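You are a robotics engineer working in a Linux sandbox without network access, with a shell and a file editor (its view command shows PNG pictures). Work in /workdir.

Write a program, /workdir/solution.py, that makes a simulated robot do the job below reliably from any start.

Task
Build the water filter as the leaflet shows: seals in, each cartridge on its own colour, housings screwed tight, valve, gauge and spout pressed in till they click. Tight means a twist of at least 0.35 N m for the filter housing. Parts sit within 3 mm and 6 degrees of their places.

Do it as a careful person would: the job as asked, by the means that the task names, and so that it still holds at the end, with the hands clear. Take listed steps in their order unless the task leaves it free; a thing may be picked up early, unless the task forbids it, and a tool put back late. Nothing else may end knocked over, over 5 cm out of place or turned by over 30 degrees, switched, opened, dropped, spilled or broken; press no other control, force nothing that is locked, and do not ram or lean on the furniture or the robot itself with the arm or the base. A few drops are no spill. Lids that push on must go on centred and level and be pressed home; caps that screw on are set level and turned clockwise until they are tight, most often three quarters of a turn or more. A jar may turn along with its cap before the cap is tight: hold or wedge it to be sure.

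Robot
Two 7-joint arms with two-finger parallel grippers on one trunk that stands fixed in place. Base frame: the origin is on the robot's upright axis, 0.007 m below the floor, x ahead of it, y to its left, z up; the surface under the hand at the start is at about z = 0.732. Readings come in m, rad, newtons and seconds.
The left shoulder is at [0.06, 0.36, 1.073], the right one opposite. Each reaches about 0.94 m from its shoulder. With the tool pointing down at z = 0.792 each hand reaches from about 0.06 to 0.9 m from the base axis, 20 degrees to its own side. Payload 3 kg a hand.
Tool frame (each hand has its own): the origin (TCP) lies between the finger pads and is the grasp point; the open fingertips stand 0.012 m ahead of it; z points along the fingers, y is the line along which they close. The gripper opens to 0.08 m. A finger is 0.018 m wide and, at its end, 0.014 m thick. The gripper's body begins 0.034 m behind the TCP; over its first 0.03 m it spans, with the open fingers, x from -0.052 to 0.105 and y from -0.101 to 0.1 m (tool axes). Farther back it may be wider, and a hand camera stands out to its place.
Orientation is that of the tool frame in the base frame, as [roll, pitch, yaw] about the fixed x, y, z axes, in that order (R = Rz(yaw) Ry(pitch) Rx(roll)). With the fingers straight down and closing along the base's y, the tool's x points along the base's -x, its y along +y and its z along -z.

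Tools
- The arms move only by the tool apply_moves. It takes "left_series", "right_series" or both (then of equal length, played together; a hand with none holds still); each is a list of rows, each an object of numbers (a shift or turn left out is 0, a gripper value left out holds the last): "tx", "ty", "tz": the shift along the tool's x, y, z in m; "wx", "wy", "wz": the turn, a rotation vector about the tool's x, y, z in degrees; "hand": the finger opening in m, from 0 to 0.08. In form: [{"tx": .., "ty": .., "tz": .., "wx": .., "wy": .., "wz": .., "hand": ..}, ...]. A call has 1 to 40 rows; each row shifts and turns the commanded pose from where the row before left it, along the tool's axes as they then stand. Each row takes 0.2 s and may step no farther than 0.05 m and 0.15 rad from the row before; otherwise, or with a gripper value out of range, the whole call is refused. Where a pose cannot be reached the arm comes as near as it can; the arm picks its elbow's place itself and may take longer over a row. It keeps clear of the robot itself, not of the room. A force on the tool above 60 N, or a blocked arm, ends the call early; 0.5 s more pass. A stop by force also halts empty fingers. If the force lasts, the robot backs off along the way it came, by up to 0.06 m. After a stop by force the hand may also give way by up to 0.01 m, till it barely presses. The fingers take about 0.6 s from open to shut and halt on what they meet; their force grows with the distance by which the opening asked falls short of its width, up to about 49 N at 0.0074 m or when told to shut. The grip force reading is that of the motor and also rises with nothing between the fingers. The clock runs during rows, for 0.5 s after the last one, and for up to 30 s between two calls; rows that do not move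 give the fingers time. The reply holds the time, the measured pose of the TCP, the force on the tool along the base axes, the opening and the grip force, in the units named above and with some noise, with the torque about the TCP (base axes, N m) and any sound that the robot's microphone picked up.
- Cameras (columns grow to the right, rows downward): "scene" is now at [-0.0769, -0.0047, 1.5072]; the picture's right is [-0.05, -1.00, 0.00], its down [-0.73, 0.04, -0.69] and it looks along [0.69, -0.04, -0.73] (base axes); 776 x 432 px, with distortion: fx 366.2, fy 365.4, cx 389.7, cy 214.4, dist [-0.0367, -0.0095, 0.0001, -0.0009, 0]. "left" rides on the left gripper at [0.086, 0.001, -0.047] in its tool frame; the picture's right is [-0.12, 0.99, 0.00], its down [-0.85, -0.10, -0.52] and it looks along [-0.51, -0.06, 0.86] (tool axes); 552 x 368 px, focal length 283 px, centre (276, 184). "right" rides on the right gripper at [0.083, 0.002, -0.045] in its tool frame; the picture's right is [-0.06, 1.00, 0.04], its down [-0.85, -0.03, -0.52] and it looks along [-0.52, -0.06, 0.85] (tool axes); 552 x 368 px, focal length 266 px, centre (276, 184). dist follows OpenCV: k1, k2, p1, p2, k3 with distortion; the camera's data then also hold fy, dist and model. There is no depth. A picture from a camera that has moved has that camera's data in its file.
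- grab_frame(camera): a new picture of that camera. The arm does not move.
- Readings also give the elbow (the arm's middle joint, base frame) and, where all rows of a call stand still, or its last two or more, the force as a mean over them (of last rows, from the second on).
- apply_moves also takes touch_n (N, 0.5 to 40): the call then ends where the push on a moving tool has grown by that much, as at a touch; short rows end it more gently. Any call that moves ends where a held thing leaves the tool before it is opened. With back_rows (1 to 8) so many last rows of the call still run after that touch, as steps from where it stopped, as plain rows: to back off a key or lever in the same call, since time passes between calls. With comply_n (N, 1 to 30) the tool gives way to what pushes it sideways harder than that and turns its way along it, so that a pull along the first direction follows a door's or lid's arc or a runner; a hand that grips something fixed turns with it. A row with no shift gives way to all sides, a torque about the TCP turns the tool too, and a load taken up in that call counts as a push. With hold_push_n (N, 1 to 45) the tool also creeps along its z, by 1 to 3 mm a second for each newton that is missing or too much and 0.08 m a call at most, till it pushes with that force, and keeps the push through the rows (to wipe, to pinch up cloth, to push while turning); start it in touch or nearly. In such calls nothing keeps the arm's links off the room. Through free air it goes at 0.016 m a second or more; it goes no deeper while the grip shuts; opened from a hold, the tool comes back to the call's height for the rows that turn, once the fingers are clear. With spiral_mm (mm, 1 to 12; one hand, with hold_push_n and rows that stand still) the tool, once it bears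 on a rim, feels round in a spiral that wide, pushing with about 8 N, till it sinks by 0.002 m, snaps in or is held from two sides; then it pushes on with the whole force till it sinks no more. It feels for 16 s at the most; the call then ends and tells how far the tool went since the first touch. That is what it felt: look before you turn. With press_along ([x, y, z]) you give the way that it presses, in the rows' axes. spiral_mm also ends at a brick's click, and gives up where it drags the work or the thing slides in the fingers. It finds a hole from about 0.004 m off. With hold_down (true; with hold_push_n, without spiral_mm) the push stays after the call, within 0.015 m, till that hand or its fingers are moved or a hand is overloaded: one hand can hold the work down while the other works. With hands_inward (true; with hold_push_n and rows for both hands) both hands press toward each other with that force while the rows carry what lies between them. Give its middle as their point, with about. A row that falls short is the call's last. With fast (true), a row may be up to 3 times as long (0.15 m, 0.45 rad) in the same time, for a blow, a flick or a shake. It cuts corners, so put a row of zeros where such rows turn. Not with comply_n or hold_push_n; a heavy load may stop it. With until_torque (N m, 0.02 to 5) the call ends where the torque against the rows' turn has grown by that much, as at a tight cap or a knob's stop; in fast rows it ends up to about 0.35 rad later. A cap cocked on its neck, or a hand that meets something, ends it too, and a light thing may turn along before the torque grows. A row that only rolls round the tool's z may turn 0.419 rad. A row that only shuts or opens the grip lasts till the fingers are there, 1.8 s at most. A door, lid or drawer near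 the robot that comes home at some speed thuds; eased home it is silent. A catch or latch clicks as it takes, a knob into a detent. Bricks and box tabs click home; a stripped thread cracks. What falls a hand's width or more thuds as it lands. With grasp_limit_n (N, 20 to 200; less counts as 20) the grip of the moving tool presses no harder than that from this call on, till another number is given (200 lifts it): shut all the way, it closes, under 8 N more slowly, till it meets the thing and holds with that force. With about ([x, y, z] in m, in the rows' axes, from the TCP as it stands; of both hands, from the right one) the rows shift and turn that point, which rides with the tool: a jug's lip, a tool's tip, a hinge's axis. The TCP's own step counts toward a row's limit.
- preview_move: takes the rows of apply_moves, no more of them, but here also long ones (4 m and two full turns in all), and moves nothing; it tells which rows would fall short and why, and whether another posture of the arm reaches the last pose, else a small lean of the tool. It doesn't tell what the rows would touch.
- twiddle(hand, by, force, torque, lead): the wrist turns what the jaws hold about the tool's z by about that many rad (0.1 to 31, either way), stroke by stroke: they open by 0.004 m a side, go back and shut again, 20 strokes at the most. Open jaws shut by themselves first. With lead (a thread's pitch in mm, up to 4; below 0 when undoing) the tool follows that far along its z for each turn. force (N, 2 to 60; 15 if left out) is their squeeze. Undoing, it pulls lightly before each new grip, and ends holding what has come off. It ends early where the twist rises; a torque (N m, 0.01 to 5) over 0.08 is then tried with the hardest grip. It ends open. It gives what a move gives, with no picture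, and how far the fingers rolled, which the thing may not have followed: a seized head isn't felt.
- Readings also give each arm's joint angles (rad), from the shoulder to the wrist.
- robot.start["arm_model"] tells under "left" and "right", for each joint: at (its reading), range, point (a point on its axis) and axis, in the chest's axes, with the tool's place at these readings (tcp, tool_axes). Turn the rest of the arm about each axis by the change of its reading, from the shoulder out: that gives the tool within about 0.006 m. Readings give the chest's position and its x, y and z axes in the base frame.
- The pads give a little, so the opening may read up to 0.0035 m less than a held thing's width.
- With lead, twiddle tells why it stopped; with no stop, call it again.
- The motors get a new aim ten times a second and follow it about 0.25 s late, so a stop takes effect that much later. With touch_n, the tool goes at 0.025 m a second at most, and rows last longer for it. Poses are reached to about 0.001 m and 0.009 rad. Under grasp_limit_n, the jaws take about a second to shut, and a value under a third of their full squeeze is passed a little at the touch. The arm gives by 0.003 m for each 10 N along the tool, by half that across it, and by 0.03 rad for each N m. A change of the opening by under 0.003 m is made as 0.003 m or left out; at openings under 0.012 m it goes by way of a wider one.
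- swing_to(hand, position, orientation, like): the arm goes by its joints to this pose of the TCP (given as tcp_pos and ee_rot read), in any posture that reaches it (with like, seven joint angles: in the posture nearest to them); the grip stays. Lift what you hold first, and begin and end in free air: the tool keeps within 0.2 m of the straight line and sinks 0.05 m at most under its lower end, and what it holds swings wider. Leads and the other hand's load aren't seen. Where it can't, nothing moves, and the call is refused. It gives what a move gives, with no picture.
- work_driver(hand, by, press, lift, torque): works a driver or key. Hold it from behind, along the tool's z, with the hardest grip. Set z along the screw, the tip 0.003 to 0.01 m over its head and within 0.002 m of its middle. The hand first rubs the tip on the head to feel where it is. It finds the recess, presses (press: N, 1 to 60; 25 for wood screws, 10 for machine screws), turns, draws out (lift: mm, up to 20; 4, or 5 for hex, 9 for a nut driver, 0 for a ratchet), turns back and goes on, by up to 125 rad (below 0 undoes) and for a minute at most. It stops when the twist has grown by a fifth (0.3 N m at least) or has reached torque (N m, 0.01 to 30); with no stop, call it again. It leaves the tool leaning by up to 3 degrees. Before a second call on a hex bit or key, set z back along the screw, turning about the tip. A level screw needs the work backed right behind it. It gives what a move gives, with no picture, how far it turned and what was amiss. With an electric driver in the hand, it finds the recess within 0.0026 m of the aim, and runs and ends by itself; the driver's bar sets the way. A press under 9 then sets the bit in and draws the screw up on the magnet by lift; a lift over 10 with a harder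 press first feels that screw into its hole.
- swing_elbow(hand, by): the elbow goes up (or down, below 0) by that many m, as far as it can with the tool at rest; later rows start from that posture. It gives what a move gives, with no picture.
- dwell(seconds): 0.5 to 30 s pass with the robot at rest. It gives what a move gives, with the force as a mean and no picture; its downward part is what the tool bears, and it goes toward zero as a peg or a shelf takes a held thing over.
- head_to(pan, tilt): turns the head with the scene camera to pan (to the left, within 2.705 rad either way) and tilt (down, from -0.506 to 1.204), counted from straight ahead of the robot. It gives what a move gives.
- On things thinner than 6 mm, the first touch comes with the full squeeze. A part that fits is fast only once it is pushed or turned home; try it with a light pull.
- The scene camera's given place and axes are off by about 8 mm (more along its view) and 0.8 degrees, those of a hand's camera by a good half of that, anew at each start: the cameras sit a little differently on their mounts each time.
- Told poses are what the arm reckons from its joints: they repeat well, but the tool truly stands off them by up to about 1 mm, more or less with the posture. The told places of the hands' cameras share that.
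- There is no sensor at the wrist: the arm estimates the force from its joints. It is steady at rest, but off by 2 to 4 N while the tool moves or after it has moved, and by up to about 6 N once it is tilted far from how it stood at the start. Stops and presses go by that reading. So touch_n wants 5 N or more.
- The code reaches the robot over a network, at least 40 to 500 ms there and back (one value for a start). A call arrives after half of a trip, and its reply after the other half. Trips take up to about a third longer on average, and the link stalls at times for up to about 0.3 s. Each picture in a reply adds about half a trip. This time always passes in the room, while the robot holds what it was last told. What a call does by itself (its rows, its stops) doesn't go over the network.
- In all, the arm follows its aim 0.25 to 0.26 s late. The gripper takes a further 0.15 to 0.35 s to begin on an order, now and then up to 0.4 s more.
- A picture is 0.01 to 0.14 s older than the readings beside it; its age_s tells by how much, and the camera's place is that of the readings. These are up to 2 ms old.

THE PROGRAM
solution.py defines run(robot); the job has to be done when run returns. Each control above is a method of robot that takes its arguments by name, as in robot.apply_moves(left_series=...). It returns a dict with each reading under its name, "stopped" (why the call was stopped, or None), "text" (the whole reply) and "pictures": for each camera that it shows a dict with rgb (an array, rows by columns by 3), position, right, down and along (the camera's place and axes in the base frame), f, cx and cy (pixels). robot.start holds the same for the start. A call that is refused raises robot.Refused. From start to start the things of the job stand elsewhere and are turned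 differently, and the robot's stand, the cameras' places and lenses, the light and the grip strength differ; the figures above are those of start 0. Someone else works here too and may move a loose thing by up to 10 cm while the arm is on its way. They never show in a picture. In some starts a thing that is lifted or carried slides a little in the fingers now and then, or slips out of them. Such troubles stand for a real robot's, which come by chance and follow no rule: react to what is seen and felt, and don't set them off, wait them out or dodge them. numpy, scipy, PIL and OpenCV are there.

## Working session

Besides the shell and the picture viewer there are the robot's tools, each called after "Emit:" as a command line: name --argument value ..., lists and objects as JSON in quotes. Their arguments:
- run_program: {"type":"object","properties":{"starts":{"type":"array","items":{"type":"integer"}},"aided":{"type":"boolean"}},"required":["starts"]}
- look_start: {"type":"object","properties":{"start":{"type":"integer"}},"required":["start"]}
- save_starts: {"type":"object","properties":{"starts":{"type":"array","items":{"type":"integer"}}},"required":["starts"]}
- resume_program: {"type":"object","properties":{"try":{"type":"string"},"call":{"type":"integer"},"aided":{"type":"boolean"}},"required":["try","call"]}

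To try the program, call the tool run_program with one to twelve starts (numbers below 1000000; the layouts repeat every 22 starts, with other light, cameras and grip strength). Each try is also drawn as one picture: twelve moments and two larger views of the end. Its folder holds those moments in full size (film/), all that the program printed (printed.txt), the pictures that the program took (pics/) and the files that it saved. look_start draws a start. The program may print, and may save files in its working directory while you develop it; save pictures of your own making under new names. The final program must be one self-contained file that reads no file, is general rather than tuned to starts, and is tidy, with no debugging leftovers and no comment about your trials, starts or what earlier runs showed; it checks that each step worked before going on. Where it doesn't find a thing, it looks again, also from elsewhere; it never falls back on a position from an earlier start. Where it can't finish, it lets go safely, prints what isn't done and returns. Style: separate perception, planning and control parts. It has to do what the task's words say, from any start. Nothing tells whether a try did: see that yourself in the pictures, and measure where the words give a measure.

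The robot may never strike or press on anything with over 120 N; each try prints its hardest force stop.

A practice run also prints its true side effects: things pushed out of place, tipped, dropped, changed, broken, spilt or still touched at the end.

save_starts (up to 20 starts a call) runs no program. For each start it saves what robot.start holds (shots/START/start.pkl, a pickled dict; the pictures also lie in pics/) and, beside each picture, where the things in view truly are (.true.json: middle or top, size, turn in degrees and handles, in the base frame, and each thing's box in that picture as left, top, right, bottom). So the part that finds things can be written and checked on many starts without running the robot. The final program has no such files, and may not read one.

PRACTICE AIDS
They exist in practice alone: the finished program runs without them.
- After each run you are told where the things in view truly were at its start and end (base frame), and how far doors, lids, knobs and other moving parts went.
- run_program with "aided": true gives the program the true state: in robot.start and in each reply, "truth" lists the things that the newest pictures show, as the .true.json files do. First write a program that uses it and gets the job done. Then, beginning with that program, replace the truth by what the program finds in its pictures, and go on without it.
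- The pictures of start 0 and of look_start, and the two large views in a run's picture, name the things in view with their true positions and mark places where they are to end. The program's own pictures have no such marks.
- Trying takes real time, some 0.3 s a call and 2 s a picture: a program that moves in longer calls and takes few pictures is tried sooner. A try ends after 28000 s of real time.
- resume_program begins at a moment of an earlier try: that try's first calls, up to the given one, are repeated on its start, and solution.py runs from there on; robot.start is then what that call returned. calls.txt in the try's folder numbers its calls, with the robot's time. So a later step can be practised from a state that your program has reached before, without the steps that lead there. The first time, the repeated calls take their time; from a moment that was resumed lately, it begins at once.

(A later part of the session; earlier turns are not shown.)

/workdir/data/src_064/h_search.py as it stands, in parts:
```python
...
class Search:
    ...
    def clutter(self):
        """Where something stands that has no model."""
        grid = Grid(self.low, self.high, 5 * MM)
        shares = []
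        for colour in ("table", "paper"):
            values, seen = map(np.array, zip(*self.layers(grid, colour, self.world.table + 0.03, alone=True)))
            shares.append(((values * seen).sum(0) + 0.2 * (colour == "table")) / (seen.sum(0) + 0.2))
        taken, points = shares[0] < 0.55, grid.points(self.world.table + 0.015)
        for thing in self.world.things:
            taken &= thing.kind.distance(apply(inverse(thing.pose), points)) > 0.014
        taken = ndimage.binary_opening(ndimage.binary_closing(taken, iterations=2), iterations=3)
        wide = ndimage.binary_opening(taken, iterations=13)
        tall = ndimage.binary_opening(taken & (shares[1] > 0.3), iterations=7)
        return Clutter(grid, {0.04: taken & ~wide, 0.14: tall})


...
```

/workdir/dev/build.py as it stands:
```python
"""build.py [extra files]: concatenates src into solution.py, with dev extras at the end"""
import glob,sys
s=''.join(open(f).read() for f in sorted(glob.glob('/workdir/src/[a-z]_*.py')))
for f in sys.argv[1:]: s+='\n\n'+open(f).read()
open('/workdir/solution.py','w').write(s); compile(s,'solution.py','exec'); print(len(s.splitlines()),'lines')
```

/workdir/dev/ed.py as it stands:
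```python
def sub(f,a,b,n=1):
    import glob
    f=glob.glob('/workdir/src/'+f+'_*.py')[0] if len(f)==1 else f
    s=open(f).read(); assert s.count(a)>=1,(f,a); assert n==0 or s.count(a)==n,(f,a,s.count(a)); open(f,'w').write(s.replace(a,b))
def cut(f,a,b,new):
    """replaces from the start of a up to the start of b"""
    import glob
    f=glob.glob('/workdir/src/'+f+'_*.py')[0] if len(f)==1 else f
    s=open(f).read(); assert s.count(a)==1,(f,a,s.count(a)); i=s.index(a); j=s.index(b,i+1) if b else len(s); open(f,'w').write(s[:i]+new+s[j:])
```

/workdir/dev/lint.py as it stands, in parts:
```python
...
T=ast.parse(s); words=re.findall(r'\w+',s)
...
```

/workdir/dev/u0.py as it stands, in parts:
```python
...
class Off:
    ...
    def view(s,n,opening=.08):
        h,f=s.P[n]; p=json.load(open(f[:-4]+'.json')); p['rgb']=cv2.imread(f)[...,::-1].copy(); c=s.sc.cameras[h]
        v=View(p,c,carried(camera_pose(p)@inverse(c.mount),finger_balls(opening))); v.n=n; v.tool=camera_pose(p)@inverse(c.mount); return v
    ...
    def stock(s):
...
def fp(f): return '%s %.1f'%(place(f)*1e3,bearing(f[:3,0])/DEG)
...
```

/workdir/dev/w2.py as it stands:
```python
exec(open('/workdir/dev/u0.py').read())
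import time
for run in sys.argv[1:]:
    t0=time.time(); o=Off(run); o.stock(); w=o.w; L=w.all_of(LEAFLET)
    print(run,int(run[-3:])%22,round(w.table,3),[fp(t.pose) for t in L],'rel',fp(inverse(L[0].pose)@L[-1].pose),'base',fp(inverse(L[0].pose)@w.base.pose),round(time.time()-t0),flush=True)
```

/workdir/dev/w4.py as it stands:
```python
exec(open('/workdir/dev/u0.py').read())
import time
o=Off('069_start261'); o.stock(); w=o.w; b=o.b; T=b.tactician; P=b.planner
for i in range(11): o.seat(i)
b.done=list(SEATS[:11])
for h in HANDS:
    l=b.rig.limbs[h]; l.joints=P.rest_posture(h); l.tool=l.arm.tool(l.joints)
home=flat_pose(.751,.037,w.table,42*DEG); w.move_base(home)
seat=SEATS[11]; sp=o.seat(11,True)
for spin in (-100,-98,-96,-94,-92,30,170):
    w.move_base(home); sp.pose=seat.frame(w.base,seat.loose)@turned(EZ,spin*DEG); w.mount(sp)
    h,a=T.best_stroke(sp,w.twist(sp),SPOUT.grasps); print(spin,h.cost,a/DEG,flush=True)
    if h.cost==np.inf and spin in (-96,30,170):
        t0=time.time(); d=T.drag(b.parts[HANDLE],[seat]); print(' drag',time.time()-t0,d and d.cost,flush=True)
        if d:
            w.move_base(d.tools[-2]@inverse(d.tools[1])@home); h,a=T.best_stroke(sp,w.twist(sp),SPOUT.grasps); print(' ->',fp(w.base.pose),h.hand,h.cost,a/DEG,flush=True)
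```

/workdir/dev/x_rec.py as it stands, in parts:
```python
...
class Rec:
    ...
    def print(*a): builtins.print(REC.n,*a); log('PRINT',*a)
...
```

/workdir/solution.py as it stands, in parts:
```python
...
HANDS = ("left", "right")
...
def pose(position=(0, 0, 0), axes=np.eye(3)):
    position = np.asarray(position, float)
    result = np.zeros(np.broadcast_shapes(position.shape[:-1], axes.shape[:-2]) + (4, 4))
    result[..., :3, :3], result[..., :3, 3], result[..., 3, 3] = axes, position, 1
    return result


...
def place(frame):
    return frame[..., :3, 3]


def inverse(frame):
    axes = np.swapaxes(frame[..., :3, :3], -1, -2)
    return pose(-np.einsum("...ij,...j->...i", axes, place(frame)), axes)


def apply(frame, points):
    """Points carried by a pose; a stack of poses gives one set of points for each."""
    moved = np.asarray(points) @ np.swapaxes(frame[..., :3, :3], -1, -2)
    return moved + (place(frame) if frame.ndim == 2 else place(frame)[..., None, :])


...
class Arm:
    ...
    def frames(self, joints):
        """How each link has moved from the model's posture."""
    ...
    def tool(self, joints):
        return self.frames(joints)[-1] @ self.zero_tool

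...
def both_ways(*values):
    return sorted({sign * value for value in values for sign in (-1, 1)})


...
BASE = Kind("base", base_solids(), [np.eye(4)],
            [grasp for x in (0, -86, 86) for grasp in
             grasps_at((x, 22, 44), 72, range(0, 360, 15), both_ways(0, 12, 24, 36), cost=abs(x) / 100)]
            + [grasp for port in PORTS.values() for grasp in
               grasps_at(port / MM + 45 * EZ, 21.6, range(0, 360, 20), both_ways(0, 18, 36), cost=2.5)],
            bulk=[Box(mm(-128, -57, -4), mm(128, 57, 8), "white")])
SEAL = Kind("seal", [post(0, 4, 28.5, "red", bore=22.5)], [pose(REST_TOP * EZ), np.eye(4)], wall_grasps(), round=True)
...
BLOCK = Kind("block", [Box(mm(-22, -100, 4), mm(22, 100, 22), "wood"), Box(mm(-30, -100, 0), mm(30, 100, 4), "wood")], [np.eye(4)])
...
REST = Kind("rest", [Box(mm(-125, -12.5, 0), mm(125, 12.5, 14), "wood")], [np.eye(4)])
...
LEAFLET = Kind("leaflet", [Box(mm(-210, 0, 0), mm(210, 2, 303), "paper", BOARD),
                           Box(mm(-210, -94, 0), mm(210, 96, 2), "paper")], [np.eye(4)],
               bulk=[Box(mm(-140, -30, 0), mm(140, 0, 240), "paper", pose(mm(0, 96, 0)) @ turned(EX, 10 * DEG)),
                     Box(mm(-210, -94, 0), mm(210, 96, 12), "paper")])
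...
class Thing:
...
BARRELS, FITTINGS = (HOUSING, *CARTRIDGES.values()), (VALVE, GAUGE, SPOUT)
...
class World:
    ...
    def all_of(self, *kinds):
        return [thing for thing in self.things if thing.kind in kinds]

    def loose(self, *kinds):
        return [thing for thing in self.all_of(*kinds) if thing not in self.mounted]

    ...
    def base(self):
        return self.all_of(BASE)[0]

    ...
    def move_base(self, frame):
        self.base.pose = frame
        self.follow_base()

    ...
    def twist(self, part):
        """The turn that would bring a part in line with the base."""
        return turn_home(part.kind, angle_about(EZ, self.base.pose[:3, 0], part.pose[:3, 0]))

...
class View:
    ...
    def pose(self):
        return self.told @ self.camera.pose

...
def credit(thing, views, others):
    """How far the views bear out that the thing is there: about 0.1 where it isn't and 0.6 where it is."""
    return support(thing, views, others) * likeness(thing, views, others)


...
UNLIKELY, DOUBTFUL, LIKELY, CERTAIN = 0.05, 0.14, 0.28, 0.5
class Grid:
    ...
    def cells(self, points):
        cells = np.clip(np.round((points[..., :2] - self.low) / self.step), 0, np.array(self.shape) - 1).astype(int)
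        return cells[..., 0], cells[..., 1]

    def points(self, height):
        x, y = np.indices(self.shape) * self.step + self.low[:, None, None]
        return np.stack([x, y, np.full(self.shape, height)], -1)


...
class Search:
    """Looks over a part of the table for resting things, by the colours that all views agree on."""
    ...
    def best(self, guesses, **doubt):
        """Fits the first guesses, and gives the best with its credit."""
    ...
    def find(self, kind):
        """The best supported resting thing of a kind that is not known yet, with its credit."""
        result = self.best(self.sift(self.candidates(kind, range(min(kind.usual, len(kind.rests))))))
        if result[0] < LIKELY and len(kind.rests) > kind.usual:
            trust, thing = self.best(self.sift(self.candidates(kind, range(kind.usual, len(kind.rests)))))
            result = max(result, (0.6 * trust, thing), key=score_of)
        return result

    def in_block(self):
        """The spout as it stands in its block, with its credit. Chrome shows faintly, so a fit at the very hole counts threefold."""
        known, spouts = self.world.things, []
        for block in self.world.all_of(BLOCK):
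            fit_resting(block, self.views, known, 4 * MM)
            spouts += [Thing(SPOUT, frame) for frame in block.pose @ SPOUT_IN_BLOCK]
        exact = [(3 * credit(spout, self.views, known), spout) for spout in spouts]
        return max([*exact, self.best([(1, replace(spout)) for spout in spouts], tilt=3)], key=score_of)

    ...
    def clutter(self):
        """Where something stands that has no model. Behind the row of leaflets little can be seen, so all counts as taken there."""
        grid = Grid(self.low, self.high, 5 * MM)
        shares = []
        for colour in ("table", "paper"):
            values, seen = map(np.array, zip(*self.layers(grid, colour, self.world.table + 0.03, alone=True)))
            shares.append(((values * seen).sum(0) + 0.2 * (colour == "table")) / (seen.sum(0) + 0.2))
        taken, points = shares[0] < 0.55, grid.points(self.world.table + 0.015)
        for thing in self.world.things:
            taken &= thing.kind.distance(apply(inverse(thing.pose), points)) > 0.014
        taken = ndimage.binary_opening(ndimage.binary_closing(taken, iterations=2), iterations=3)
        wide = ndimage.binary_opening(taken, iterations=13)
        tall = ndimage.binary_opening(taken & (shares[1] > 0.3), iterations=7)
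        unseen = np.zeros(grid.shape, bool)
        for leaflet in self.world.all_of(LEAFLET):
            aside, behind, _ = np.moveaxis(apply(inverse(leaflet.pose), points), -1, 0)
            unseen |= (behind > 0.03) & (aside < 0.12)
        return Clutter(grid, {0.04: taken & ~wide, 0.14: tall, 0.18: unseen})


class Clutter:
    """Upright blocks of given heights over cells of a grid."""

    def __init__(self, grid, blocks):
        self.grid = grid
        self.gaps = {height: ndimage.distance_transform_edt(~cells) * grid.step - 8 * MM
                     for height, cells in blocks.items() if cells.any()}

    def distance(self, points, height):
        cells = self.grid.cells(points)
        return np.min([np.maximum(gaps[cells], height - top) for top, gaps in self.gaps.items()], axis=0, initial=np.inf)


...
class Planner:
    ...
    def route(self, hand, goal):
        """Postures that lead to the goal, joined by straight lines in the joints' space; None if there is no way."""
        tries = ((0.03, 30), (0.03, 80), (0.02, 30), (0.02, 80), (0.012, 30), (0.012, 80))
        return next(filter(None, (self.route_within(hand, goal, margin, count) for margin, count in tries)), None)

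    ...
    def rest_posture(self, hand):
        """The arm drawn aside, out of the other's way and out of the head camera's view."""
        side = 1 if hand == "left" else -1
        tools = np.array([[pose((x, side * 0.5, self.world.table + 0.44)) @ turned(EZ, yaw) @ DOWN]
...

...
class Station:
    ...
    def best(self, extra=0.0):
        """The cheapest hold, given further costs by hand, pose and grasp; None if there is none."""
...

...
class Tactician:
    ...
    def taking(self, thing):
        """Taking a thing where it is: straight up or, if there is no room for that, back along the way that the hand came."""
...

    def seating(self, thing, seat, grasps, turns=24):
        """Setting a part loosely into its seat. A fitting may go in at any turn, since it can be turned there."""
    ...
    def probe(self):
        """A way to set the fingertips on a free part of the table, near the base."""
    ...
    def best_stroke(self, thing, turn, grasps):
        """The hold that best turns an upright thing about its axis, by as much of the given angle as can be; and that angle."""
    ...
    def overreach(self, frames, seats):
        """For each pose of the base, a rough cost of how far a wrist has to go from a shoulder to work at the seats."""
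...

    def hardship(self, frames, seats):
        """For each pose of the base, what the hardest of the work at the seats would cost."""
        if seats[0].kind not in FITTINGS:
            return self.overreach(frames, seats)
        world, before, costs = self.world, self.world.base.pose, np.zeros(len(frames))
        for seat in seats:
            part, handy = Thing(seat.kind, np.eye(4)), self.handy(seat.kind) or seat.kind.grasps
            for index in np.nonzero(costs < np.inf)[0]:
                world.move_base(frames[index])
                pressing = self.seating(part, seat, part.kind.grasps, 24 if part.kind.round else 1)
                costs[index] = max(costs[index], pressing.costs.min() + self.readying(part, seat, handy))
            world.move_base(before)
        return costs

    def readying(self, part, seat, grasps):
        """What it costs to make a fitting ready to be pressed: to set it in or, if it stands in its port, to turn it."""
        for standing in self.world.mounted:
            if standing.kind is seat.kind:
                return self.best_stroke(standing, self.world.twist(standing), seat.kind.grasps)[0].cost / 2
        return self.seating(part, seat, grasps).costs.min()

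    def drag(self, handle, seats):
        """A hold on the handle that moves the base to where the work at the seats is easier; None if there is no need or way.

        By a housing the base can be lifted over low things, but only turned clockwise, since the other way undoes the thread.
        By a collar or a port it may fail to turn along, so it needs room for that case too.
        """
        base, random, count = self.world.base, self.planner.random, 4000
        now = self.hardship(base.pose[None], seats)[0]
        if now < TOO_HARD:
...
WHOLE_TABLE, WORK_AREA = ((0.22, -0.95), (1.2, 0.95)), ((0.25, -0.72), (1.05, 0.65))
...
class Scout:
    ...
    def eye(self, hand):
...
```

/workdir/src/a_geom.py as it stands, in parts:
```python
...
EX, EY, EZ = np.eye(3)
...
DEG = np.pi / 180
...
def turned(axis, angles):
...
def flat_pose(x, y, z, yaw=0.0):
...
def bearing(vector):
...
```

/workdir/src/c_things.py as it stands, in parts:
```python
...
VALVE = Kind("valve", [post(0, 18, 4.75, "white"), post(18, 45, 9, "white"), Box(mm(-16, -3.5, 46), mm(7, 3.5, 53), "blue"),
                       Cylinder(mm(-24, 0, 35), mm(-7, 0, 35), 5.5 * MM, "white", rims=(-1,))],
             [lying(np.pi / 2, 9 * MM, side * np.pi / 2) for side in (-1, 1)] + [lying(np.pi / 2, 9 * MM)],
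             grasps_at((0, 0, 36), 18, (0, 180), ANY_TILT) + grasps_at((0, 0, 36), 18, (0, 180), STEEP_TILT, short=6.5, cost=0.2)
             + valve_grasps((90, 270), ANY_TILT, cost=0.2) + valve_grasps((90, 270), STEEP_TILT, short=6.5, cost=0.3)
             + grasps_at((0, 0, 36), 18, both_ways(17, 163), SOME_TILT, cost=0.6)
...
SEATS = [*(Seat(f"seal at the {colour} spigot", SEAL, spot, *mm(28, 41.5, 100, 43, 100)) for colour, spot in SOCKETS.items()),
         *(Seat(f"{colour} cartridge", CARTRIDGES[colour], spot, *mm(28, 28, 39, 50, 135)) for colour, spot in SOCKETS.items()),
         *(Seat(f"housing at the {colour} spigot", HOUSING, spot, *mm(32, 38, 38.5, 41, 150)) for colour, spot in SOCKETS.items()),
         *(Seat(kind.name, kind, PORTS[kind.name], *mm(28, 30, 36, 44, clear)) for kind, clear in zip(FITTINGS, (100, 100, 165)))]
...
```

View /workdir/dev/a.png

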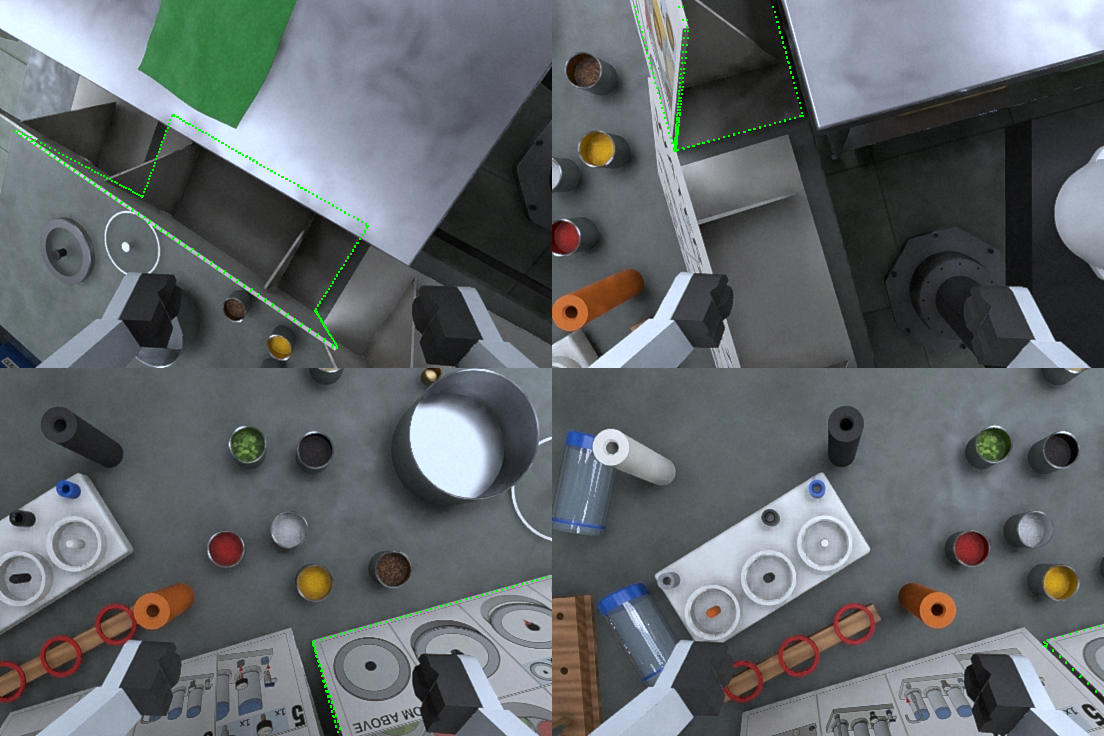

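```bash
cd /workdir && grep -n "def both_ways" -A3 src/*.py && cat > /tmp/e2.py <<'E'
exec(open('/workdir/dev/ed.py').read())
cut('n','''    def hardship(self, frames, seats):''','''    def drag(self''','''    def hardship(self, frames, seats):
        """For each pose of the base, what the hardest of the work at the seats would cost.

        A fitting has to be set in or, if it stands in its port already, to be turned; and then to be pressed.
        """
        if seats[0].kind not in FITTINGS:
            return self.overreach(frames, seats)
        world, before, costs = self.world, self.world.base.pose, np.zeros(len(frames))
        for seat in seats:
            kind, handy = seat.kind, self.handy(seat.kind) or seat.kind.grasps
            part = next((thing for thing in world.mounted if thing.kind is kind), Thing(kind, np.eye(4)))
            for index in np.nonzero(costs < np.inf)[0]:
                world.move_base(frames[index])
                if part in world.mounted:
                    cost = self.best_stroke(part, world.twist(part), kind.grasps)[0].cost / 2
                else:
                    cost = self.seating(part, seat, handy).costs.min()
                costs[index] = max(costs[index], cost + self.seating(part, seat, kind.grasps, 24 if kind.round else 1).costs.min())
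            world.move_base(before)
        return costs

''')
sub('h','''    def in_block(self):''','''    def in_row(self):
        """The best supported leaflet next to a known one, with its credit."""
        steps = [pose((x, y, 0)) for x in both_ways(0.45, 0.5, 0.55) for y in both_ways(0, 0.03)]
        guesses = [Thing(LEAFLET, leaflet.pose @ step) for leaflet in self.world.all_of(LEAFLET) for step in steps]
        return max((self.best([(1, guess)]) for guess in guesses), key=score_of, default=(0.0, None))

    def in_block(self):''')
sub('h','''        if result[0] < LIKELY and len(kind.rests) > kind.usual:
''','''        if result[0] < LIKELY and kind is LEAFLET:
            result = max(result, self.in_row(), key=score_of)
        elif result[0] < LIKELY and len(kind.rests) > kind.usual:
''')
sub('h','''        """Where something stands that has no model. Behind the row of leaflets little can be seen, so all counts as taken there."""
''','''        """Where something stands that has no model. Behind the leaflets and on along their row, all counts as taken."""
''')
cut('h','''        unseen = np.zeros(grid.shape, bool)''','''

class Clutter''','''        blocks = {0.04: taken & ~wide, 0.14: tall}
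        if leaflets := self.world.all_of(LEAFLET):
            aside, behind, _ = np.moveaxis([apply(inverse(leaflet.pose), points) for leaflet in leaflets], -1, 0)
            blocks[0.18] = ((behind > 0.03) & (aside < 0.12)).any(0)
            blocks[0.27] = ((np.abs(behind) < 0.1) & (aside < -0.23)).all(0)
        return Clutter(grid, blocks)
''')
E
python /tmp/e2.py && python dev/build.py && python -c "import runpy; runpy.run_path('solution.py')" && python dev/lint.py | tail -1
sed -i 's/for spin in (-100,-98,-96,-94,-92,30,170)/for spin in (-96,30)/' dev/w4.py
rm /tmp/off_069_start277.pkl
(OMP_NUM_THREADS=1 timeout 200 python dev/w2.py 069_start277 > /tmp/w2a.txt 2>&1 & OMP_NUM_THREADS=1 timeout 100 python dev/w4.py; wait); cat /tmp/w2a.txt; OMP_NUM_THREADS=1 python dev/w3.py 069_start277
```

```text
src/c_things.py:57:def both_ways(*values):
src/c_things.py-58-    return sorted({sign * value for value in values for sign in (-1, 1)})
src/c_things.py-59-
src/c_things.py-60-
3022 lines
[]
-96 inf 96.0
 drag 21.606326818466187 3.832651281017178
 -> [727.575  47.807 720.012] -103.7 left 0.5151504748731071 95.99999999999996
30 inf -29.99999999999999
 drag 20.266823291778564 3.3674156031518834
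 -> [730.854  43.724 720.012] -74.6 right 0.5523322936985693 -29.99999999999998
069_start277 13 0.734 ['[ 541.593 -245.153  733.946] 106.5', '[ 635.325 -677.345  733.959] 104.8'] rel [-441.043   32.507    0.033] -1.7 base [ 116.458 -291.555   -0.04 ] 14.7 92
```

View /workdir/dev/a.png

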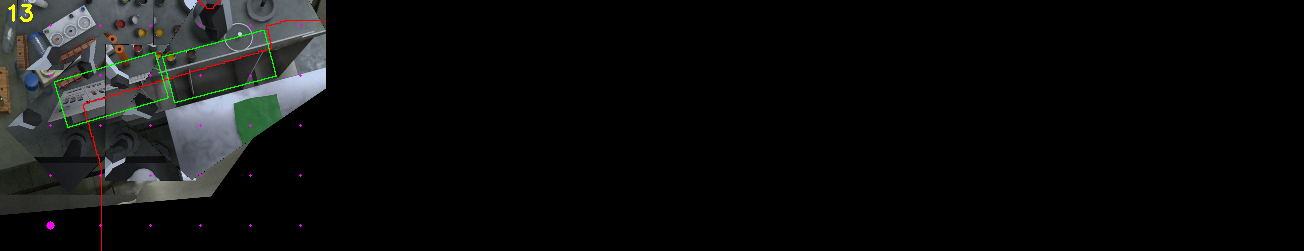

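```bash
cd /workdir && cat > /tmp/e3.py <<'E'
exec(open('/workdir/dev/ed.py').read())
sub('h','''        """Where something stands that has no model. Behind the leaflets and on along their row, all counts as taken."""
''','''        """Where something stands that has no model."""
''')
cut('h','''        blocks = {0.04: taken & ~wide, 0.14: tall}''','''

class Clutter''','''        return Clutter(grid, {0.04: taken & ~wide, 0.14: tall, **self.out_of_sight(grid)})

    def out_of_sight(self, grid):
        """Blocks for the space behind the leaflets and on along their row, where little can be seen, unless the work lies there."""
        leaflets = self.world.all_of(LEAFLET)
        if not leaflets:
            return {}
        aside, behind, _ = np.moveaxis([apply(inverse(leaflet.pose), grid.points(0)) for leaflet in leaflets], -1, 0)
        blocks = {0.18: ((behind > 0.03) & (aside < 0.12)).any(0), 0.27: ((np.abs(behind) < 0.1) & (aside < -0.23)).all(0)}
        work = grid.cells(np.array([thing.middle for thing in self.world.all_of(BASE, BLOCK, REST)]))
        return {height: cells for height, cells in blocks.items() if not cells[work].any()}
''')
E
python /tmp/e3.py && python dev/build.py && python -c "import runpy; runpy.run_path('solution.py')" && python dev/lint.py | tail -1
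cat > dev/w7.py <<'E'
exec(open('/workdir/dev/u0.py').read())
for run in sys.argv[1:]:
    o=Off(run); o.stock(); w=o.w; b=o.b; T=b.tactician; P=b.planner
    V=[o.view(n) for n in list(o.P)[:16]]
    for h in HANDS:
        l=b.rig.limbs[h]; l.joints=P.rest_posture(h); l.tool=l.arm.tool(l.joints)
    things=w.loose(SEAL,*BARRELS)
    c0=[T.taking(t).costs.min() for t in things]
    w.clutter=Search(V,w,*WHOLE_TABLE).clutter()
    c1=[T.taking(t).costs.min() for t in things]
    h=T.probe(); r=P.route(h.hand,h.joints[0])
    print(run,list(w.clutter.gaps),np.array(c0),np.array(c1)-c0,h.hand,r and [place(b.rig.limbs[h.hand].arm.tool(j)) for j in r],flush=True)
E
(OMP_NUM_THREADS=1 timeout 100 python dev/w7.py 069_start277 069_start261 063_start252 > /tmp/w2a.txt 2>&1 & OMP_NUM_THREADS=1 timeout 100 python dev/w7.py 063_start249 063_start251 069_start280; wait); cat /tmp/w2a.txt; cp solution.py data/solution_070.py; cp -r src data/src_070
```

```text
3027 lines
[]
063_start249 [0.04, 0.14, 0.18, 0.27] [0.129 0.161 0.127 0.503 1.059 2.964 0.173 0.196 0.094] [0.    0.    0.    0.    0.    0.    0.    0.006 0.   ] right [array([0.61 , 0.032, 0.802])]
063_start251 [0.04, 0.14, 0.18, 0.27] [0.132 0.175 0.122 0.55  0.521 0.532 0.143 0.216 0.093] [0. 0. 0. 0. 0. 0. 0. 0. 0.] left [array([0.617, 0.29 , 0.854]), array([0.592, 0.274, 0.804])]
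069_start280 [0.04, 0.14, 0.18] [0.118 0.124 0.117 0.526 0.552 0.698 0.088 0.155 0.115] [0. 0. 0. 0. 0. 0. 0. 0. 0.] right [array([ 0.787, -0.158,  0.79 ])]
Traceback (most recent call last):
  File "/workdir/dev/w7.py", line 11, in <module>
    h=T.probe(); r=P.route(h.hand,h.joints[0])
                           ^^^^^^
AttributeError: 'NoneType' object has no attribute 'hand'
```

```bash
cd /workdir && sed -i 's/h=T.probe(); r=P.route(h.hand,h.joints\[0\])/h=T.probe(); r=h and P.route(h.hand,h.joints[0])/; s/np.array(c1)-c0,h.hand,/np.array(c1)-c0,h0 and place(h0.tools[1]),h and h.hand,np.isfinite(T.spots(Thing(SEAL,np.eye(4)))[1]).sum(),/; s/    w.clutter=Search/    h0=T.probe(); w.clutter=Search/' dev/w7.py && (OMP_NUM_THREADS=1 timeout 100 python dev/w7.py 069_start277 069_start261  > /tmp/w2a.txt 2>&1 & OMP_NUM_THREADS=1 timeout 100 python dev/w7.py 063_start255 063_start252; wait); cat /tmp/w2a.txt; sed -n 40,56p runs/063_start255/calls.txt
```

```text
063_start255 [0.04, 0.14, 0.18, 0.27] [0.232 0.158 0.643 0.144 1.118 2.174 3.657 1.332 0.137] [0. 0. 0. 0. 0. 0. 0. 0. 0.] [0.481 0.019 0.746] left 7 [array([0.477, 0.213, 0.987]), array([0.481, 0.019, 0.806])]
063_start252 [0.04, 0.14, 0.18, 0.27] [0.234 0.241 0.671 0.145 0.564   inf 0.278 0.115 0.131] [ 0.  0.  0.  0.  0. nan  0.  0.  0.] [ 0.558 -0.109  0.729] right 53 [array([ 0.558, -0.109,  0.789])]
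069_start277 [0.04, 0.14, 0.18, 0.27] [0.158 0.223 0.606 0.143 1.119 2.173 3.626 1.321 0.137] [0. 0. 0. 0. 0. 0. 0. 0. 0.] None None 2 None
069_start261 [0.04, 0.14, 0.18, 0.27] [0.516 0.396 0.591 5.142 0.388 0.578 0.466 0.148 0.122] [0. 0. 0. 0. 0. 0. 0. 0. 0.] [0.454 0.14  0.732] left 80 [array([0.519, 0.137, 0.925]), array([0.454, 0.14 , 0.792])]
40 113.2 s grab_frame
41 115.3 s swing_to
42 115.7 s grab_frame
43 120.4 s apply_moves
44 130.4 s swing_to
45 132.6 s swing_to
46 135.4 s apply_moves
47 139.1 s apply_moves
48 140.7 s apply_moves
49 141.8 s apply_moves
50 143.1 s apply_moves
51 174.7 s apply_moves
52 178.4 s swing_to
53 181.3 s swing_to
54 181.7 s grab_frame
55 185.6 s apply_moves
56 187.1 s apply_moves
/workdir/dev/w7.py:12: RuntimeWarning: invalid value encountered in subtract
  print(run,list(w.clutter.gaps),np.array(c0),np.array(c1)-c0,h0 and place(h0.tools[1]),h and h.hand,np.isfinite(T.spots(Thing(SEAL,np.eye(4)))[1]).sum(),r and [place(b.rig.limbs[h.hand].arm.tool(j)) for j in r],flush=True)
```

Emit:
run_program --starts '[299,283,263,264,265,266,272,273]'

```text
start 299: the program ran to its end; ended at 2059 s after 984 calls; force stops 0; side effects: none; picture: runs/073_start299/film.png
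truly, at the start (base frame, m): filter base middle [0.788, -0.051, 0.758], turned 121.0 degrees; red seal middle [0.702, -0.176, 0.749], turned 32.0 degrees; white sediment cartridge middle [0.92, 0.098, 0.783], turned 178.0 degrees; red seal middle [0.658, -0.099, 0.749], turned -119.0 degrees; black carbon cartridge middle [0.944, -0.162, 0.783], turned -109.0 degrees; red seal middle [0.624, -0.02, 0.749], turned -168.0 degrees; orange mineral cartridge middle [0.737, -0.262, 0.783], turned 31.0 degrees; filter housing middle [0.895, 0.183, 0.762], turned 78.0 degrees; filter housing middle [0.695, 0.107, 0.762], turned 120.0 degrees; filter housing middle [0.581, 0.076, 0.797], turned 16.0 degrees; inlet valve middle [0.66, 0.324, 0.741], turned -143.0 degrees; pressure gauge middle [0.75, 0.276, 0.746], turned 158.0 degrees; swan neck spout middle [0.571, 0.248, 0.816], turned 94.0 degrees; leaflet middle [0.541, -0.246, 0.866], turned 106.0 degrees; fittings block middle [0.643, 0.222, 0.744], turned 94.0 degrees; seal rest middle [0.66, -0.098, 0.74], turned 117.0 degrees
truly, at the end (base frame, m): filter base middle [0.741, 0.031, 0.758], turned -39.0 degrees; red seal middle [0.756, 0.048, 0.763], turned -8.0 degrees; white sediment cartridge middle [0.688, 0.101, 0.811], turned 10.0 degrees; black carbon cartridge middle [0.754, 0.048, 0.811], turned -173.0 degrees; orange mineral cartridge middle [0.821, -0.006, 0.811], turned -102.0 degrees; filter housing middle [0.822, -0.006, 0.829], turned -167.0 degrees; filter housing middle [0.755, 0.048, 0.829], turned -168.0 degrees; filter housing middle [0.687, 0.102, 0.829], turned 112.0 degrees; inlet valve middle [0.618, 0.073, 0.788], turned -38.0 degrees; pressure gauge middle [0.68, 0.023, 0.783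], turned -39.0 degrees; swan neck spout middle [0.825, -0.092, 0.839], turned -38.0 degrees
housing at the orange spigot: no housing can be seen
valve: the valve cannot be got into a useful hold
The water filter is built.

start 283: the program ran to its end; ended at 2694 s after 950 calls; force stops 0; side effects: none; picture: runs/073_start283/film.png
truly, at the start (base frame, m): filter base middle [0.758, -0.08, 0.744], turned 118.0 degrees; red seal middle [0.617, -0.175, 0.735], turned 22.0 degrees; white sediment cartridge middle [0.764, -0.267, 0.769], turned 164.0 degrees; red seal middle [0.602, -0.101, 0.735], turned 7.0 degrees; black carbon cartridge middle [0.878, 0.036, 0.769], turned 151.0 degrees; red seal middle [0.583, -0.01, 0.735], turned -153.0 degrees; orange mineral cartridge middle [0.68, -0.3, 0.769], turned -179.0 degrees; filter housing middle [0.688, 0.13, 0.747], turned 107.0 degrees; filter housing middle [0.927, 0.124, 0.747], turned -92.0 degrees; filter housing middle [0.527, 0.352, 0.747], turned 106.0 degrees; inlet valve middle [0.86, 0.221, 0.727], turned -118.0 degrees; pressure gauge middle [0.57, 0.107, 0.732], turned 18.0 degrees; swan neck spout middle [0.547, 0.245, 0.802], turned 95.0 degrees; leaflet middle [0.465, -0.153, 0.852], turned 99.0 degrees; fittings block middle [0.62, 0.22, 0.73], turned 95.0 degrees; seal rest middle [0.601, -0.096, 0.726], turned 103.0 degrees
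truly, at the end (base frame, m): filter base middle [0.736, 0.066, 0.744], turned 34.0 degrees; white sediment cartridge middle [0.653, 0.036, 0.797], turned 91.0 degrees; black carbon cartridge middle [0.725, 0.084, 0.797], turned 0.0 degrees; orange mineral cartridge middle [0.796, 0.132, 0.797], turned 115.0 degrees; filter housing middle [0.796, 0.132, 0.815], turned -160.0 degrees; filter housing middle [0.724, 0.084, 0.815], turned -120.0 degrees; filter housing middle [0.653, 0.036, 0.815], turned -33.0 degrees; inlet valve middle [0.886, 0.18, 0.727], turned -85.0 degrees; pressure gauge middle [0.57, 0.107, 0.732], turned 18.0 degrees; swan neck spout middle [0.88, 0.108, 0.826], turned 33.0 degrees; kitchen towel middle [0.334, -0.802, 0.855], its own corners [[0.261, -0.908, 0.855], [0.435, -0.877, 0.855], [0.405, -0.702, 0.855], [0.231, -0.733, 0.855]], 100% lying open
housing at the white spigot: the housing is not where it was
valve: no valve can be taken as it lies
valve: no valve can be taken as it lies
valve: no valve can be taken as it lies
valve: no valve can be taken as it lies
valve: no valve can be taken as it lies
valve: no valve can be taken as it lies
valve: no valve can be taken as it lies
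valve: no valve can be taken as it lies
Stopped: the valve could not be fitted.
Not done: valve, gauge, spout.

start 263: the program ran to its end; ended at 1520 s after 799 calls; force stops 0; side effects: none; picture: runs/073_start263/film.png
truly, at the start (base frame, m): filter base middle [0.429, 0.058, 0.75], turned 79.0 degrees; red seal middle [0.747, 0.113, 0.741], turned 165.0 degrees; white sediment cartridge middle [0.659, 0.273, 0.775], turned 3.0 degrees; red seal middle [0.748, 0.031, 0.741], turned 17.0 degrees; black carbon cartridge middle [0.536, 0.274, 0.775], turned -173.0 degrees; red seal middle [0.74, -0.055, 0.741], turned -167.0 degrees; orange mineral cartridge middle [0.756, 0.233, 0.775], turned 49.0 degrees; filter housing middle [0.603, 0.144, 0.753], turned -155.0 degrees; filter housing middle [0.391, -0.2, 0.753], turned -55.0 degrees; filter housing middle [0.59, 0.025, 0.753], turned 41.0 degrees; inlet valve middle [0.506, -0.331, 0.732], turned -65.0 degrees; pressure gauge middle [0.561, -0.171, 0.742], turned -11.0 degrees; swan neck spout middle [0.774, -0.233, 0.807], turned -112.0 degrees; cardamom cup middle [0.555, 0.348, 0.742], turned 55.0 degrees; mustard seed cup middle [0.519, 0.434, 0.742], turned -68.0 degrees; chilli cup middle [0.683, 0.398, 0.742], turned -12.0 degrees
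truly, at the end (base frame, m): filter base middle [0.423, 0.058, 0.75], turned 80.0 degrees; white sediment cartridge middle [0.387, -0.022, 0.803], turned -41.0 degrees; black carbon cartridge middle [0.402, 0.062, 0.803], turned 108.0 degrees; orange mineral cartridge middle [0.417, 0.147, 0.803], turned -116.0 degrees; filter housing middle [0.386, -0.023, 0.821], turned -135.0 degrees; filter housing middle [0.402, 0.062, 0.821], turned -47.0 degrees; filter housing middle [0.417, 0.147, 0.821], turned -80.0 degrees; inlet valve middle [0.444, -0.07, 0.779], turned 80.0 degrees; pressure gauge middle [0.459, 0.008, 0.775], turned 80.0 degrees; swan neck spout middle [0.493, 0.19, 0.831], turned 80.0 degrees
housing at the orange spigot: the housing is not where it was
housing at the orange spigot: the housing slipped out of the fingers
The water filter is built.

start 264: the program ran to its end; ended at 1422 s after 687 calls; force stops 0; side effects: none; picture: runs/073_start264/film.png
truly, at the start (base frame, m): filter base middle [0.551, 0.109, 0.757], turned 156.0 degrees; red seal middle [0.815, 0.125, 0.748], turned 16.0 degrees; white sediment cartridge middle [0.809, 0.287, 0.782], turned -25.0 degrees; red seal middle [0.828, 0.041, 0.748], turned -172.0 degrees; black carbon cartridge middle [0.565, 0.253, 0.782], turned -127.0 degrees; red seal middle [0.839, -0.046, 0.748], turned 169.0 degrees; orange mineral cartridge middle [0.701, 0.247, 0.782], turned 111.0 degrees; filter housing middle [0.576, -0.221, 0.761], turned -19.0 degrees; filter housing middle [0.695, -0.127, 0.761], turned 43.0 degrees; filter housing middle [0.781, -0.416, 0.761], turned 54.0 degrees; inlet valve middle [0.676, -0.312, 0.74], turned -131.0 degrees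; pressure gauge middle [0.496, -0.075, 0.745], turned 140.0 degrees; swan neck spout middle [0.788, -0.295, 0.815], turned -107.0 degrees; cardamom cup middle [0.647, 0.375, 0.749], turned 15.0 degrees; chilli cup middle [0.771, 0.37, 0.749], turned -45.0 degrees; fittings block middle [0.729, -0.245, 0.743], turned -107.0 degrees
truly, at the end (base frame, m): filter base middle [0.554, 0.119, 0.757], turned 151.0 degrees; white sediment cartridge middle [0.618, 0.057, 0.81], turned -60.0 degrees; black carbon cartridge middle [0.543, 0.099, 0.81], turned -152.0 degrees; orange mineral cartridge middle [0.468, 0.142, 0.81], turned 62.0 degrees; filter housing middle [0.468, 0.141, 0.828], turned 113.0 degrees; filter housing middle [0.618, 0.058, 0.828], turned -157.0 degrees; filter housing middle [0.543, 0.099, 0.828], turned 136.0 degrees; inlet valve middle [0.682, 0.098, 0.787], turned 151.0 degrees; pressure gauge middle [0.613, 0.136, 0.782], turned 151.0 degrees; swan neck spout middle [0.45, 0.226, 0.838], turned 151.0 degrees
The water filter is built.

start 265: the program ran to its end; ended at 1466 s after 684 calls; force stops 0; side effects: none; picture: runs/073_start265/film.png
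truly, at the start (base frame, m): filter base middle [0.54, 0.081, 0.742], turned 6.0 degrees; red seal middle [0.793, 0.174, 0.733], turned -174.0 degrees; white sediment cartridge middle [0.666, 0.291, 0.767], turned 157.0 degrees; red seal middle [0.78, 0.096, 0.733], turned 172.0 degrees; black carbon cartridge middle [0.724, 0.341, 0.767], turned -125.0 degrees; red seal middle [0.77, 0.002, 0.733], turned 179.0 degrees; orange mineral cartridge middle [0.735, -0.067, 0.767], turned 159.0 degrees; filter housing middle [0.479, -0.106, 0.745], turned 98.0 degrees; filter housing middle [0.44, -0.195, 0.745], turned 81.0 degrees; filter housing middle [0.433, 0.264, 0.781], turned -160.0 degrees; inlet valve middle [0.606, -0.24, 0.724], turned 96.0 degrees; pressure gauge middle [0.846, -0.183, 0.729], turned 101.0 degrees; swan neck spout middle [0.744, -0.263, 0.799], turned -109.0 degrees; cardamom cup middle [0.594, 0.433, 0.734], turned -30.0 degrees; fittings block middle [0.688, -0.211, 0.728], turned -109.0 degrees; chilli cup middle [0.716, 0.429, 0.734], turned -30.0 degrees
truly, at the end (base frame, m): filter base middle [0.539, 0.08, 0.742], turned 6.0 degrees; white sediment cartridge middle [0.45, 0.091, 0.795], turned -30.0 degrees; black carbon cartridge middle [0.537, 0.101, 0.795], turned -149.0 degrees; orange mineral cartridge middle [0.622, 0.111, 0.795], turned 179.0 degrees; filter housing middle [0.451, 0.092, 0.813], turned 179.0 degrees; filter housing middle [0.536, 0.101, 0.813], turned -150.0 degrees; filter housing middle [0.622, 0.111, 0.813], turned 164.0 degrees; inlet valve middle [0.422, 0.022, 0.771], turned 7.0 degrees; pressure gauge middle [0.501, 0.031, 0.767], turned 7.0 degrees; swan neck spout middle [0.686, 0.052,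 0.823], turned 8.0 degrees
valve: no valve can be taken as it lies
The water filter is built.

start 266: the program ran to its end; ended at 1444 s after 732 calls; force stops 0; side effects: none; picture: runs/073_start266/film.png
truly, at the start (base frame, m): filter base middle [0.569, 0.209, 0.759], turned -119.0 degrees; red seal middle [0.791, 0.284, 0.75], turned 154.0 degrees; white sediment cartridge middle [0.55, 0.43, 0.784], turned -177.0 degrees; red seal middle [0.766, 0.195, 0.75], turned -4.0 degrees; black carbon cartridge middle [0.724, 0.386, 0.784], turned -147.0 degrees; red seal middle [0.747, 0.113, 0.75], turned -21.0 degrees; orange mineral cartridge middle [0.808, 0.368, 0.784], turned -50.0 degrees; filter housing middle [0.48, 0.008, 0.762], turned -79.0 degrees; filter housing middle [0.544, -0.178, 0.762], turned 3.0 degrees; filter housing middle [0.758, -0.184, 0.762], turned 58.0 degrees; inlet valve middle [0.753, -0.061, 0.744], turned 69.0 degrees; pressure gauge middle [0.753, 0.016, 0.747], turned 33.0 degrees; swan neck spout middle [0.825, -0.148, 0.817], turned -97.0 degrees; fittings block middle [0.759, -0.109, 0.745], turned -97.0 degrees; cardamom cup middle [0.636, 0.513, 0.751], turned 12.0 degrees; chilli cup middle [0.742, 0.47, 0.751], turned 9.0 degrees
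truly, at the end (base frame, m): filter base middle [0.566, 0.202, 0.759], turned -119.0 degrees; white sediment cartridge middle [0.627, 0.267, 0.812], turned 164.0 degrees; red seal middle [0.627, 0.267, 0.764], turned -85.0 degrees; black carbon cartridge middle [0.586, 0.191, 0.812], turned -165.0 degrees; orange mineral cartridge middle [0.544, 0.116, 0.812], turned -74.0 degrees; filter housing middle [0.585, 0.192, 0.83], turned -171.0 degrees; filter housing middle [0.627, 0.267, 0.83], turned -51.0 degrees; filter housing middle [0.544, 0.116, 0.83], turned -129.0 degrees; inlet valve middle [0.586, 0.331, 0.789], turned -120.0 degrees; pressure gauge middle [0.548, 0.261, 0.784], turned -119.0 degrees; swan neck spout middle [0.459, 0.098, 0.84], turned -117.0 degrees
white cartridge: the white cartridge stands askew
The water filter is built.

start 272: the program ran to its end; ended at 1710 s after 823 calls; force stops 0; side effects: none; picture: runs/073_start272/film.png
truly, at the start (base frame, m): filter base middle [0.721, -0.17, 0.756], turned 88.0 degrees; red seal middle [0.615, -0.236, 0.747], turned -155.0 degrees; white sediment cartridge middle [0.875, -0.104, 0.781], turned -63.0 degrees; red seal middle [0.582, -0.152, 0.747], turned -7.0 degrees; black carbon cartridge middle [0.928, -0.347, 0.781], turned 39.0 degrees; red seal middle [0.557, -0.063, 0.747], turned 177.0 degrees; orange mineral cartridge middle [0.586, -0.333, 0.781], turned 5.0 degrees; filter housing middle [0.786, 0.037, 0.759], turned 97.0 degrees; filter housing middle [0.688, 0.281, 0.759], turned -58.0 degrees; filter housing middle [0.42, 0.146, 0.759], turned -94.0 degrees; inlet valve middle [0.634, 0.062, 0.739], turned -73.0 degrees; pressure gauge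 middle [0.502, 0.24, 0.744], turned -105.0 degrees; swan neck spout middle [0.577, 0.154, 0.814], turned 102.0 degrees; fittings block middle [0.651, 0.138, 0.742], turned 102.0 degrees; turmeric cup middle [0.576, -0.428, 0.748], turned 14.0 degrees; leaflet middle [0.42, -0.177, 0.864], turned 95.0 degrees
truly, at the end (base frame, m): filter base middle [0.72, -0.17, 0.756], turned 89.0 degrees; white sediment cartridge middle [0.696, -0.256, 0.809], turned 115.0 degrees; red seal middle [0.7, -0.084, 0.761], turned -107.0 degrees; black carbon cartridge middle [0.698, -0.169, 0.809], turned 172.0 degrees; orange mineral cartridge middle [0.7, -0.083, 0.809], turned 24.0 degrees; filter housing middle [0.696, -0.256, 0.827], turned -148.0 degrees; filter housing middle [0.699, -0.084, 0.827], turned 11.0 degrees; filter housing middle [0.698, -0.17, 0.827], turned 107.0 degrees; inlet valve middle [0.761, -0.294, 0.786], turned 89.0 degrees; pressure gauge middle [0.763, -0.214, 0.781], turned 88.0 degrees; swan neck spout middle [0.766, -0.029, 0.837], turned 89.0 degrees; leaflet middle [0.425, -0.701, 0.864], turned 89.0 degrees
The water filter is built.

start 273: the program ran to its end; ended at 1353 s after 730 calls; force stops 0; side effects: none; picture: runs/073_start273/film.png
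truly, at the start (base frame, m): filter base middle [0.715, -0.171, 0.757], turned 97.0 degrees; red seal middle [0.571, -0.238, 0.748], turned -23.0 degrees; white sediment cartridge middle [0.861, -0.27, 0.782], turned 172.0 degrees; red seal middle [0.584, -0.15, 0.748], turned -170.0 degrees; black carbon cartridge middle [0.781, -0.403, 0.782], turned 16.0 degrees; red seal middle [0.585, -0.065, 0.748], turned 6.0 degrees; orange mineral cartridge middle [0.571, -0.345, 0.782], turned 117.0 degrees; filter housing middle [0.812, 0.122, 0.76], turned 159.0 degrees; filter housing middle [0.573, 0.03, 0.76], turned 124.0 degrees; filter housing middle [0.682, 0.316, 0.76], turned -131.0 degrees; inlet valve middle [0.416, 0.134, 0.739], turned 20.0 degrees; pressure gauge middle [0.669, 0.056, 0.744], turned 101.0 degrees; swan neck spout middle [0.493, 0.165, 0.814], turned 93.0 degrees; leaflet middle [0.389, -0.16, 0.864], turned 90.0 degrees; fittings block middle [0.564, 0.137, 0.743], turned 93.0 degrees; seal rest middle [0.58, -0.154, 0.739], turned 85.0 degrees
truly, at the end (base frame, m): filter base middle [0.774, -0.186, 0.757], turned -36.0 degrees; white sediment cartridge middle [0.718, -0.118, 0.81], turned -163.0 degrees; black carbon cartridge middle [0.787, -0.168, 0.81], turned -91.0 degrees; red seal middle [0.717, -0.119, 0.762], turned 171.0 degrees; orange mineral cartridge middle [0.857, -0.219, 0.81], turned 7.0 degrees; filter housing middle [0.857, -0.219, 0.828], turned -138.0 degrees; filter housing middle [0.718, -0.117, 0.828], turned 28.0 degrees; filter housing middle [0.787, -0.168, 0.828], turned -45.0 degrees; inlet valve middle [0.65, -0.149, 0.786], turned -38.0 degrees; pressure gauge middle [0.714, -0.196, 0.782], turned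 -36.0 degrees; swan neck spout middle [0.863, -0.306, 0.838], turned -37.0 degrees; leaflet middle [0.389, -0.722, 0.864], turned 93.0 degrees
The water filter is built.
```

```bash
cd /workdir && cat > dev/w8.py <<'E'
exec(open('/workdir/dev/u0.py').read())
import time
o=Off('069_start261'); o.stock(); w=o.w; b=o.b; T=b.tactician; P=b.planner
w.clutter=Search([o.view(n) for n in list(o.P)[:16]],w,*WHOLE_TABLE).clutter()
for i in range(9): o.seat(i)
b.done=list(SEATS[:9])
for h in HANDS:
    l=b.rig.limbs[h]; l.joints=P.rest_posture(h); l.tool=l.arm.tool(l.joints)
v=w.loose(VALVE)[0]; v0=v.pose; b0=w.base.pose; b1=flat_pose(.736,.066,w.table,34*DEG)
v1=pose((.886,.18,0))@turned(EZ,(-85*DEG-bearing(v0[:3,0])))@pose(-v.middle*(1,1,0))@v0
print(v.middle,fp(v0))
def bare():
    th=w.things; w.things=[t for t in th if t is not w.base and t not in w.mounted]; c=T.taking(v).costs.min(); w.things=th; return c
E
cat > dev/w9.py <<'E'
exec(open('/workdir/dev/w8.py').read())
for sp in (0,1):
  if sp: o.seat(11,True)
  for vn,vp in (('v0',v0),('v1',v1)):
    for bn,bp in (('b0',b0),('b1',b1)):
        v.pose=vp; w.move_base(bp); t0=time.time(); c=T.taking(v).costs.min(); print(sp,vn,bn,c,bare(),round(time.time()-t0,2),T.hardship(w.base.pose[None],SEATS[9:]),flush=True)
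E
OMP_NUM_THREADS=1 timeout 100 python dev/w9.py
```

```text
[0.861 0.225 0.729] [878.535 204.07  729.012] -122.2
0 v0 b0 0.8887385004300987 0.8887385004300987 0.09 [inf]
0 v0 b1 inf 0.8887385004300987 0.19 [1.503]
0 v1 b0 0.9031334888571501 0.9031334888571501 0.09 [inf]
0 v1 b1 inf 0.9031334888571501 0.25 [1.503]
1 v0 b0 0.9951868669198177 0.8887385004300987 0.09 [inf]
```

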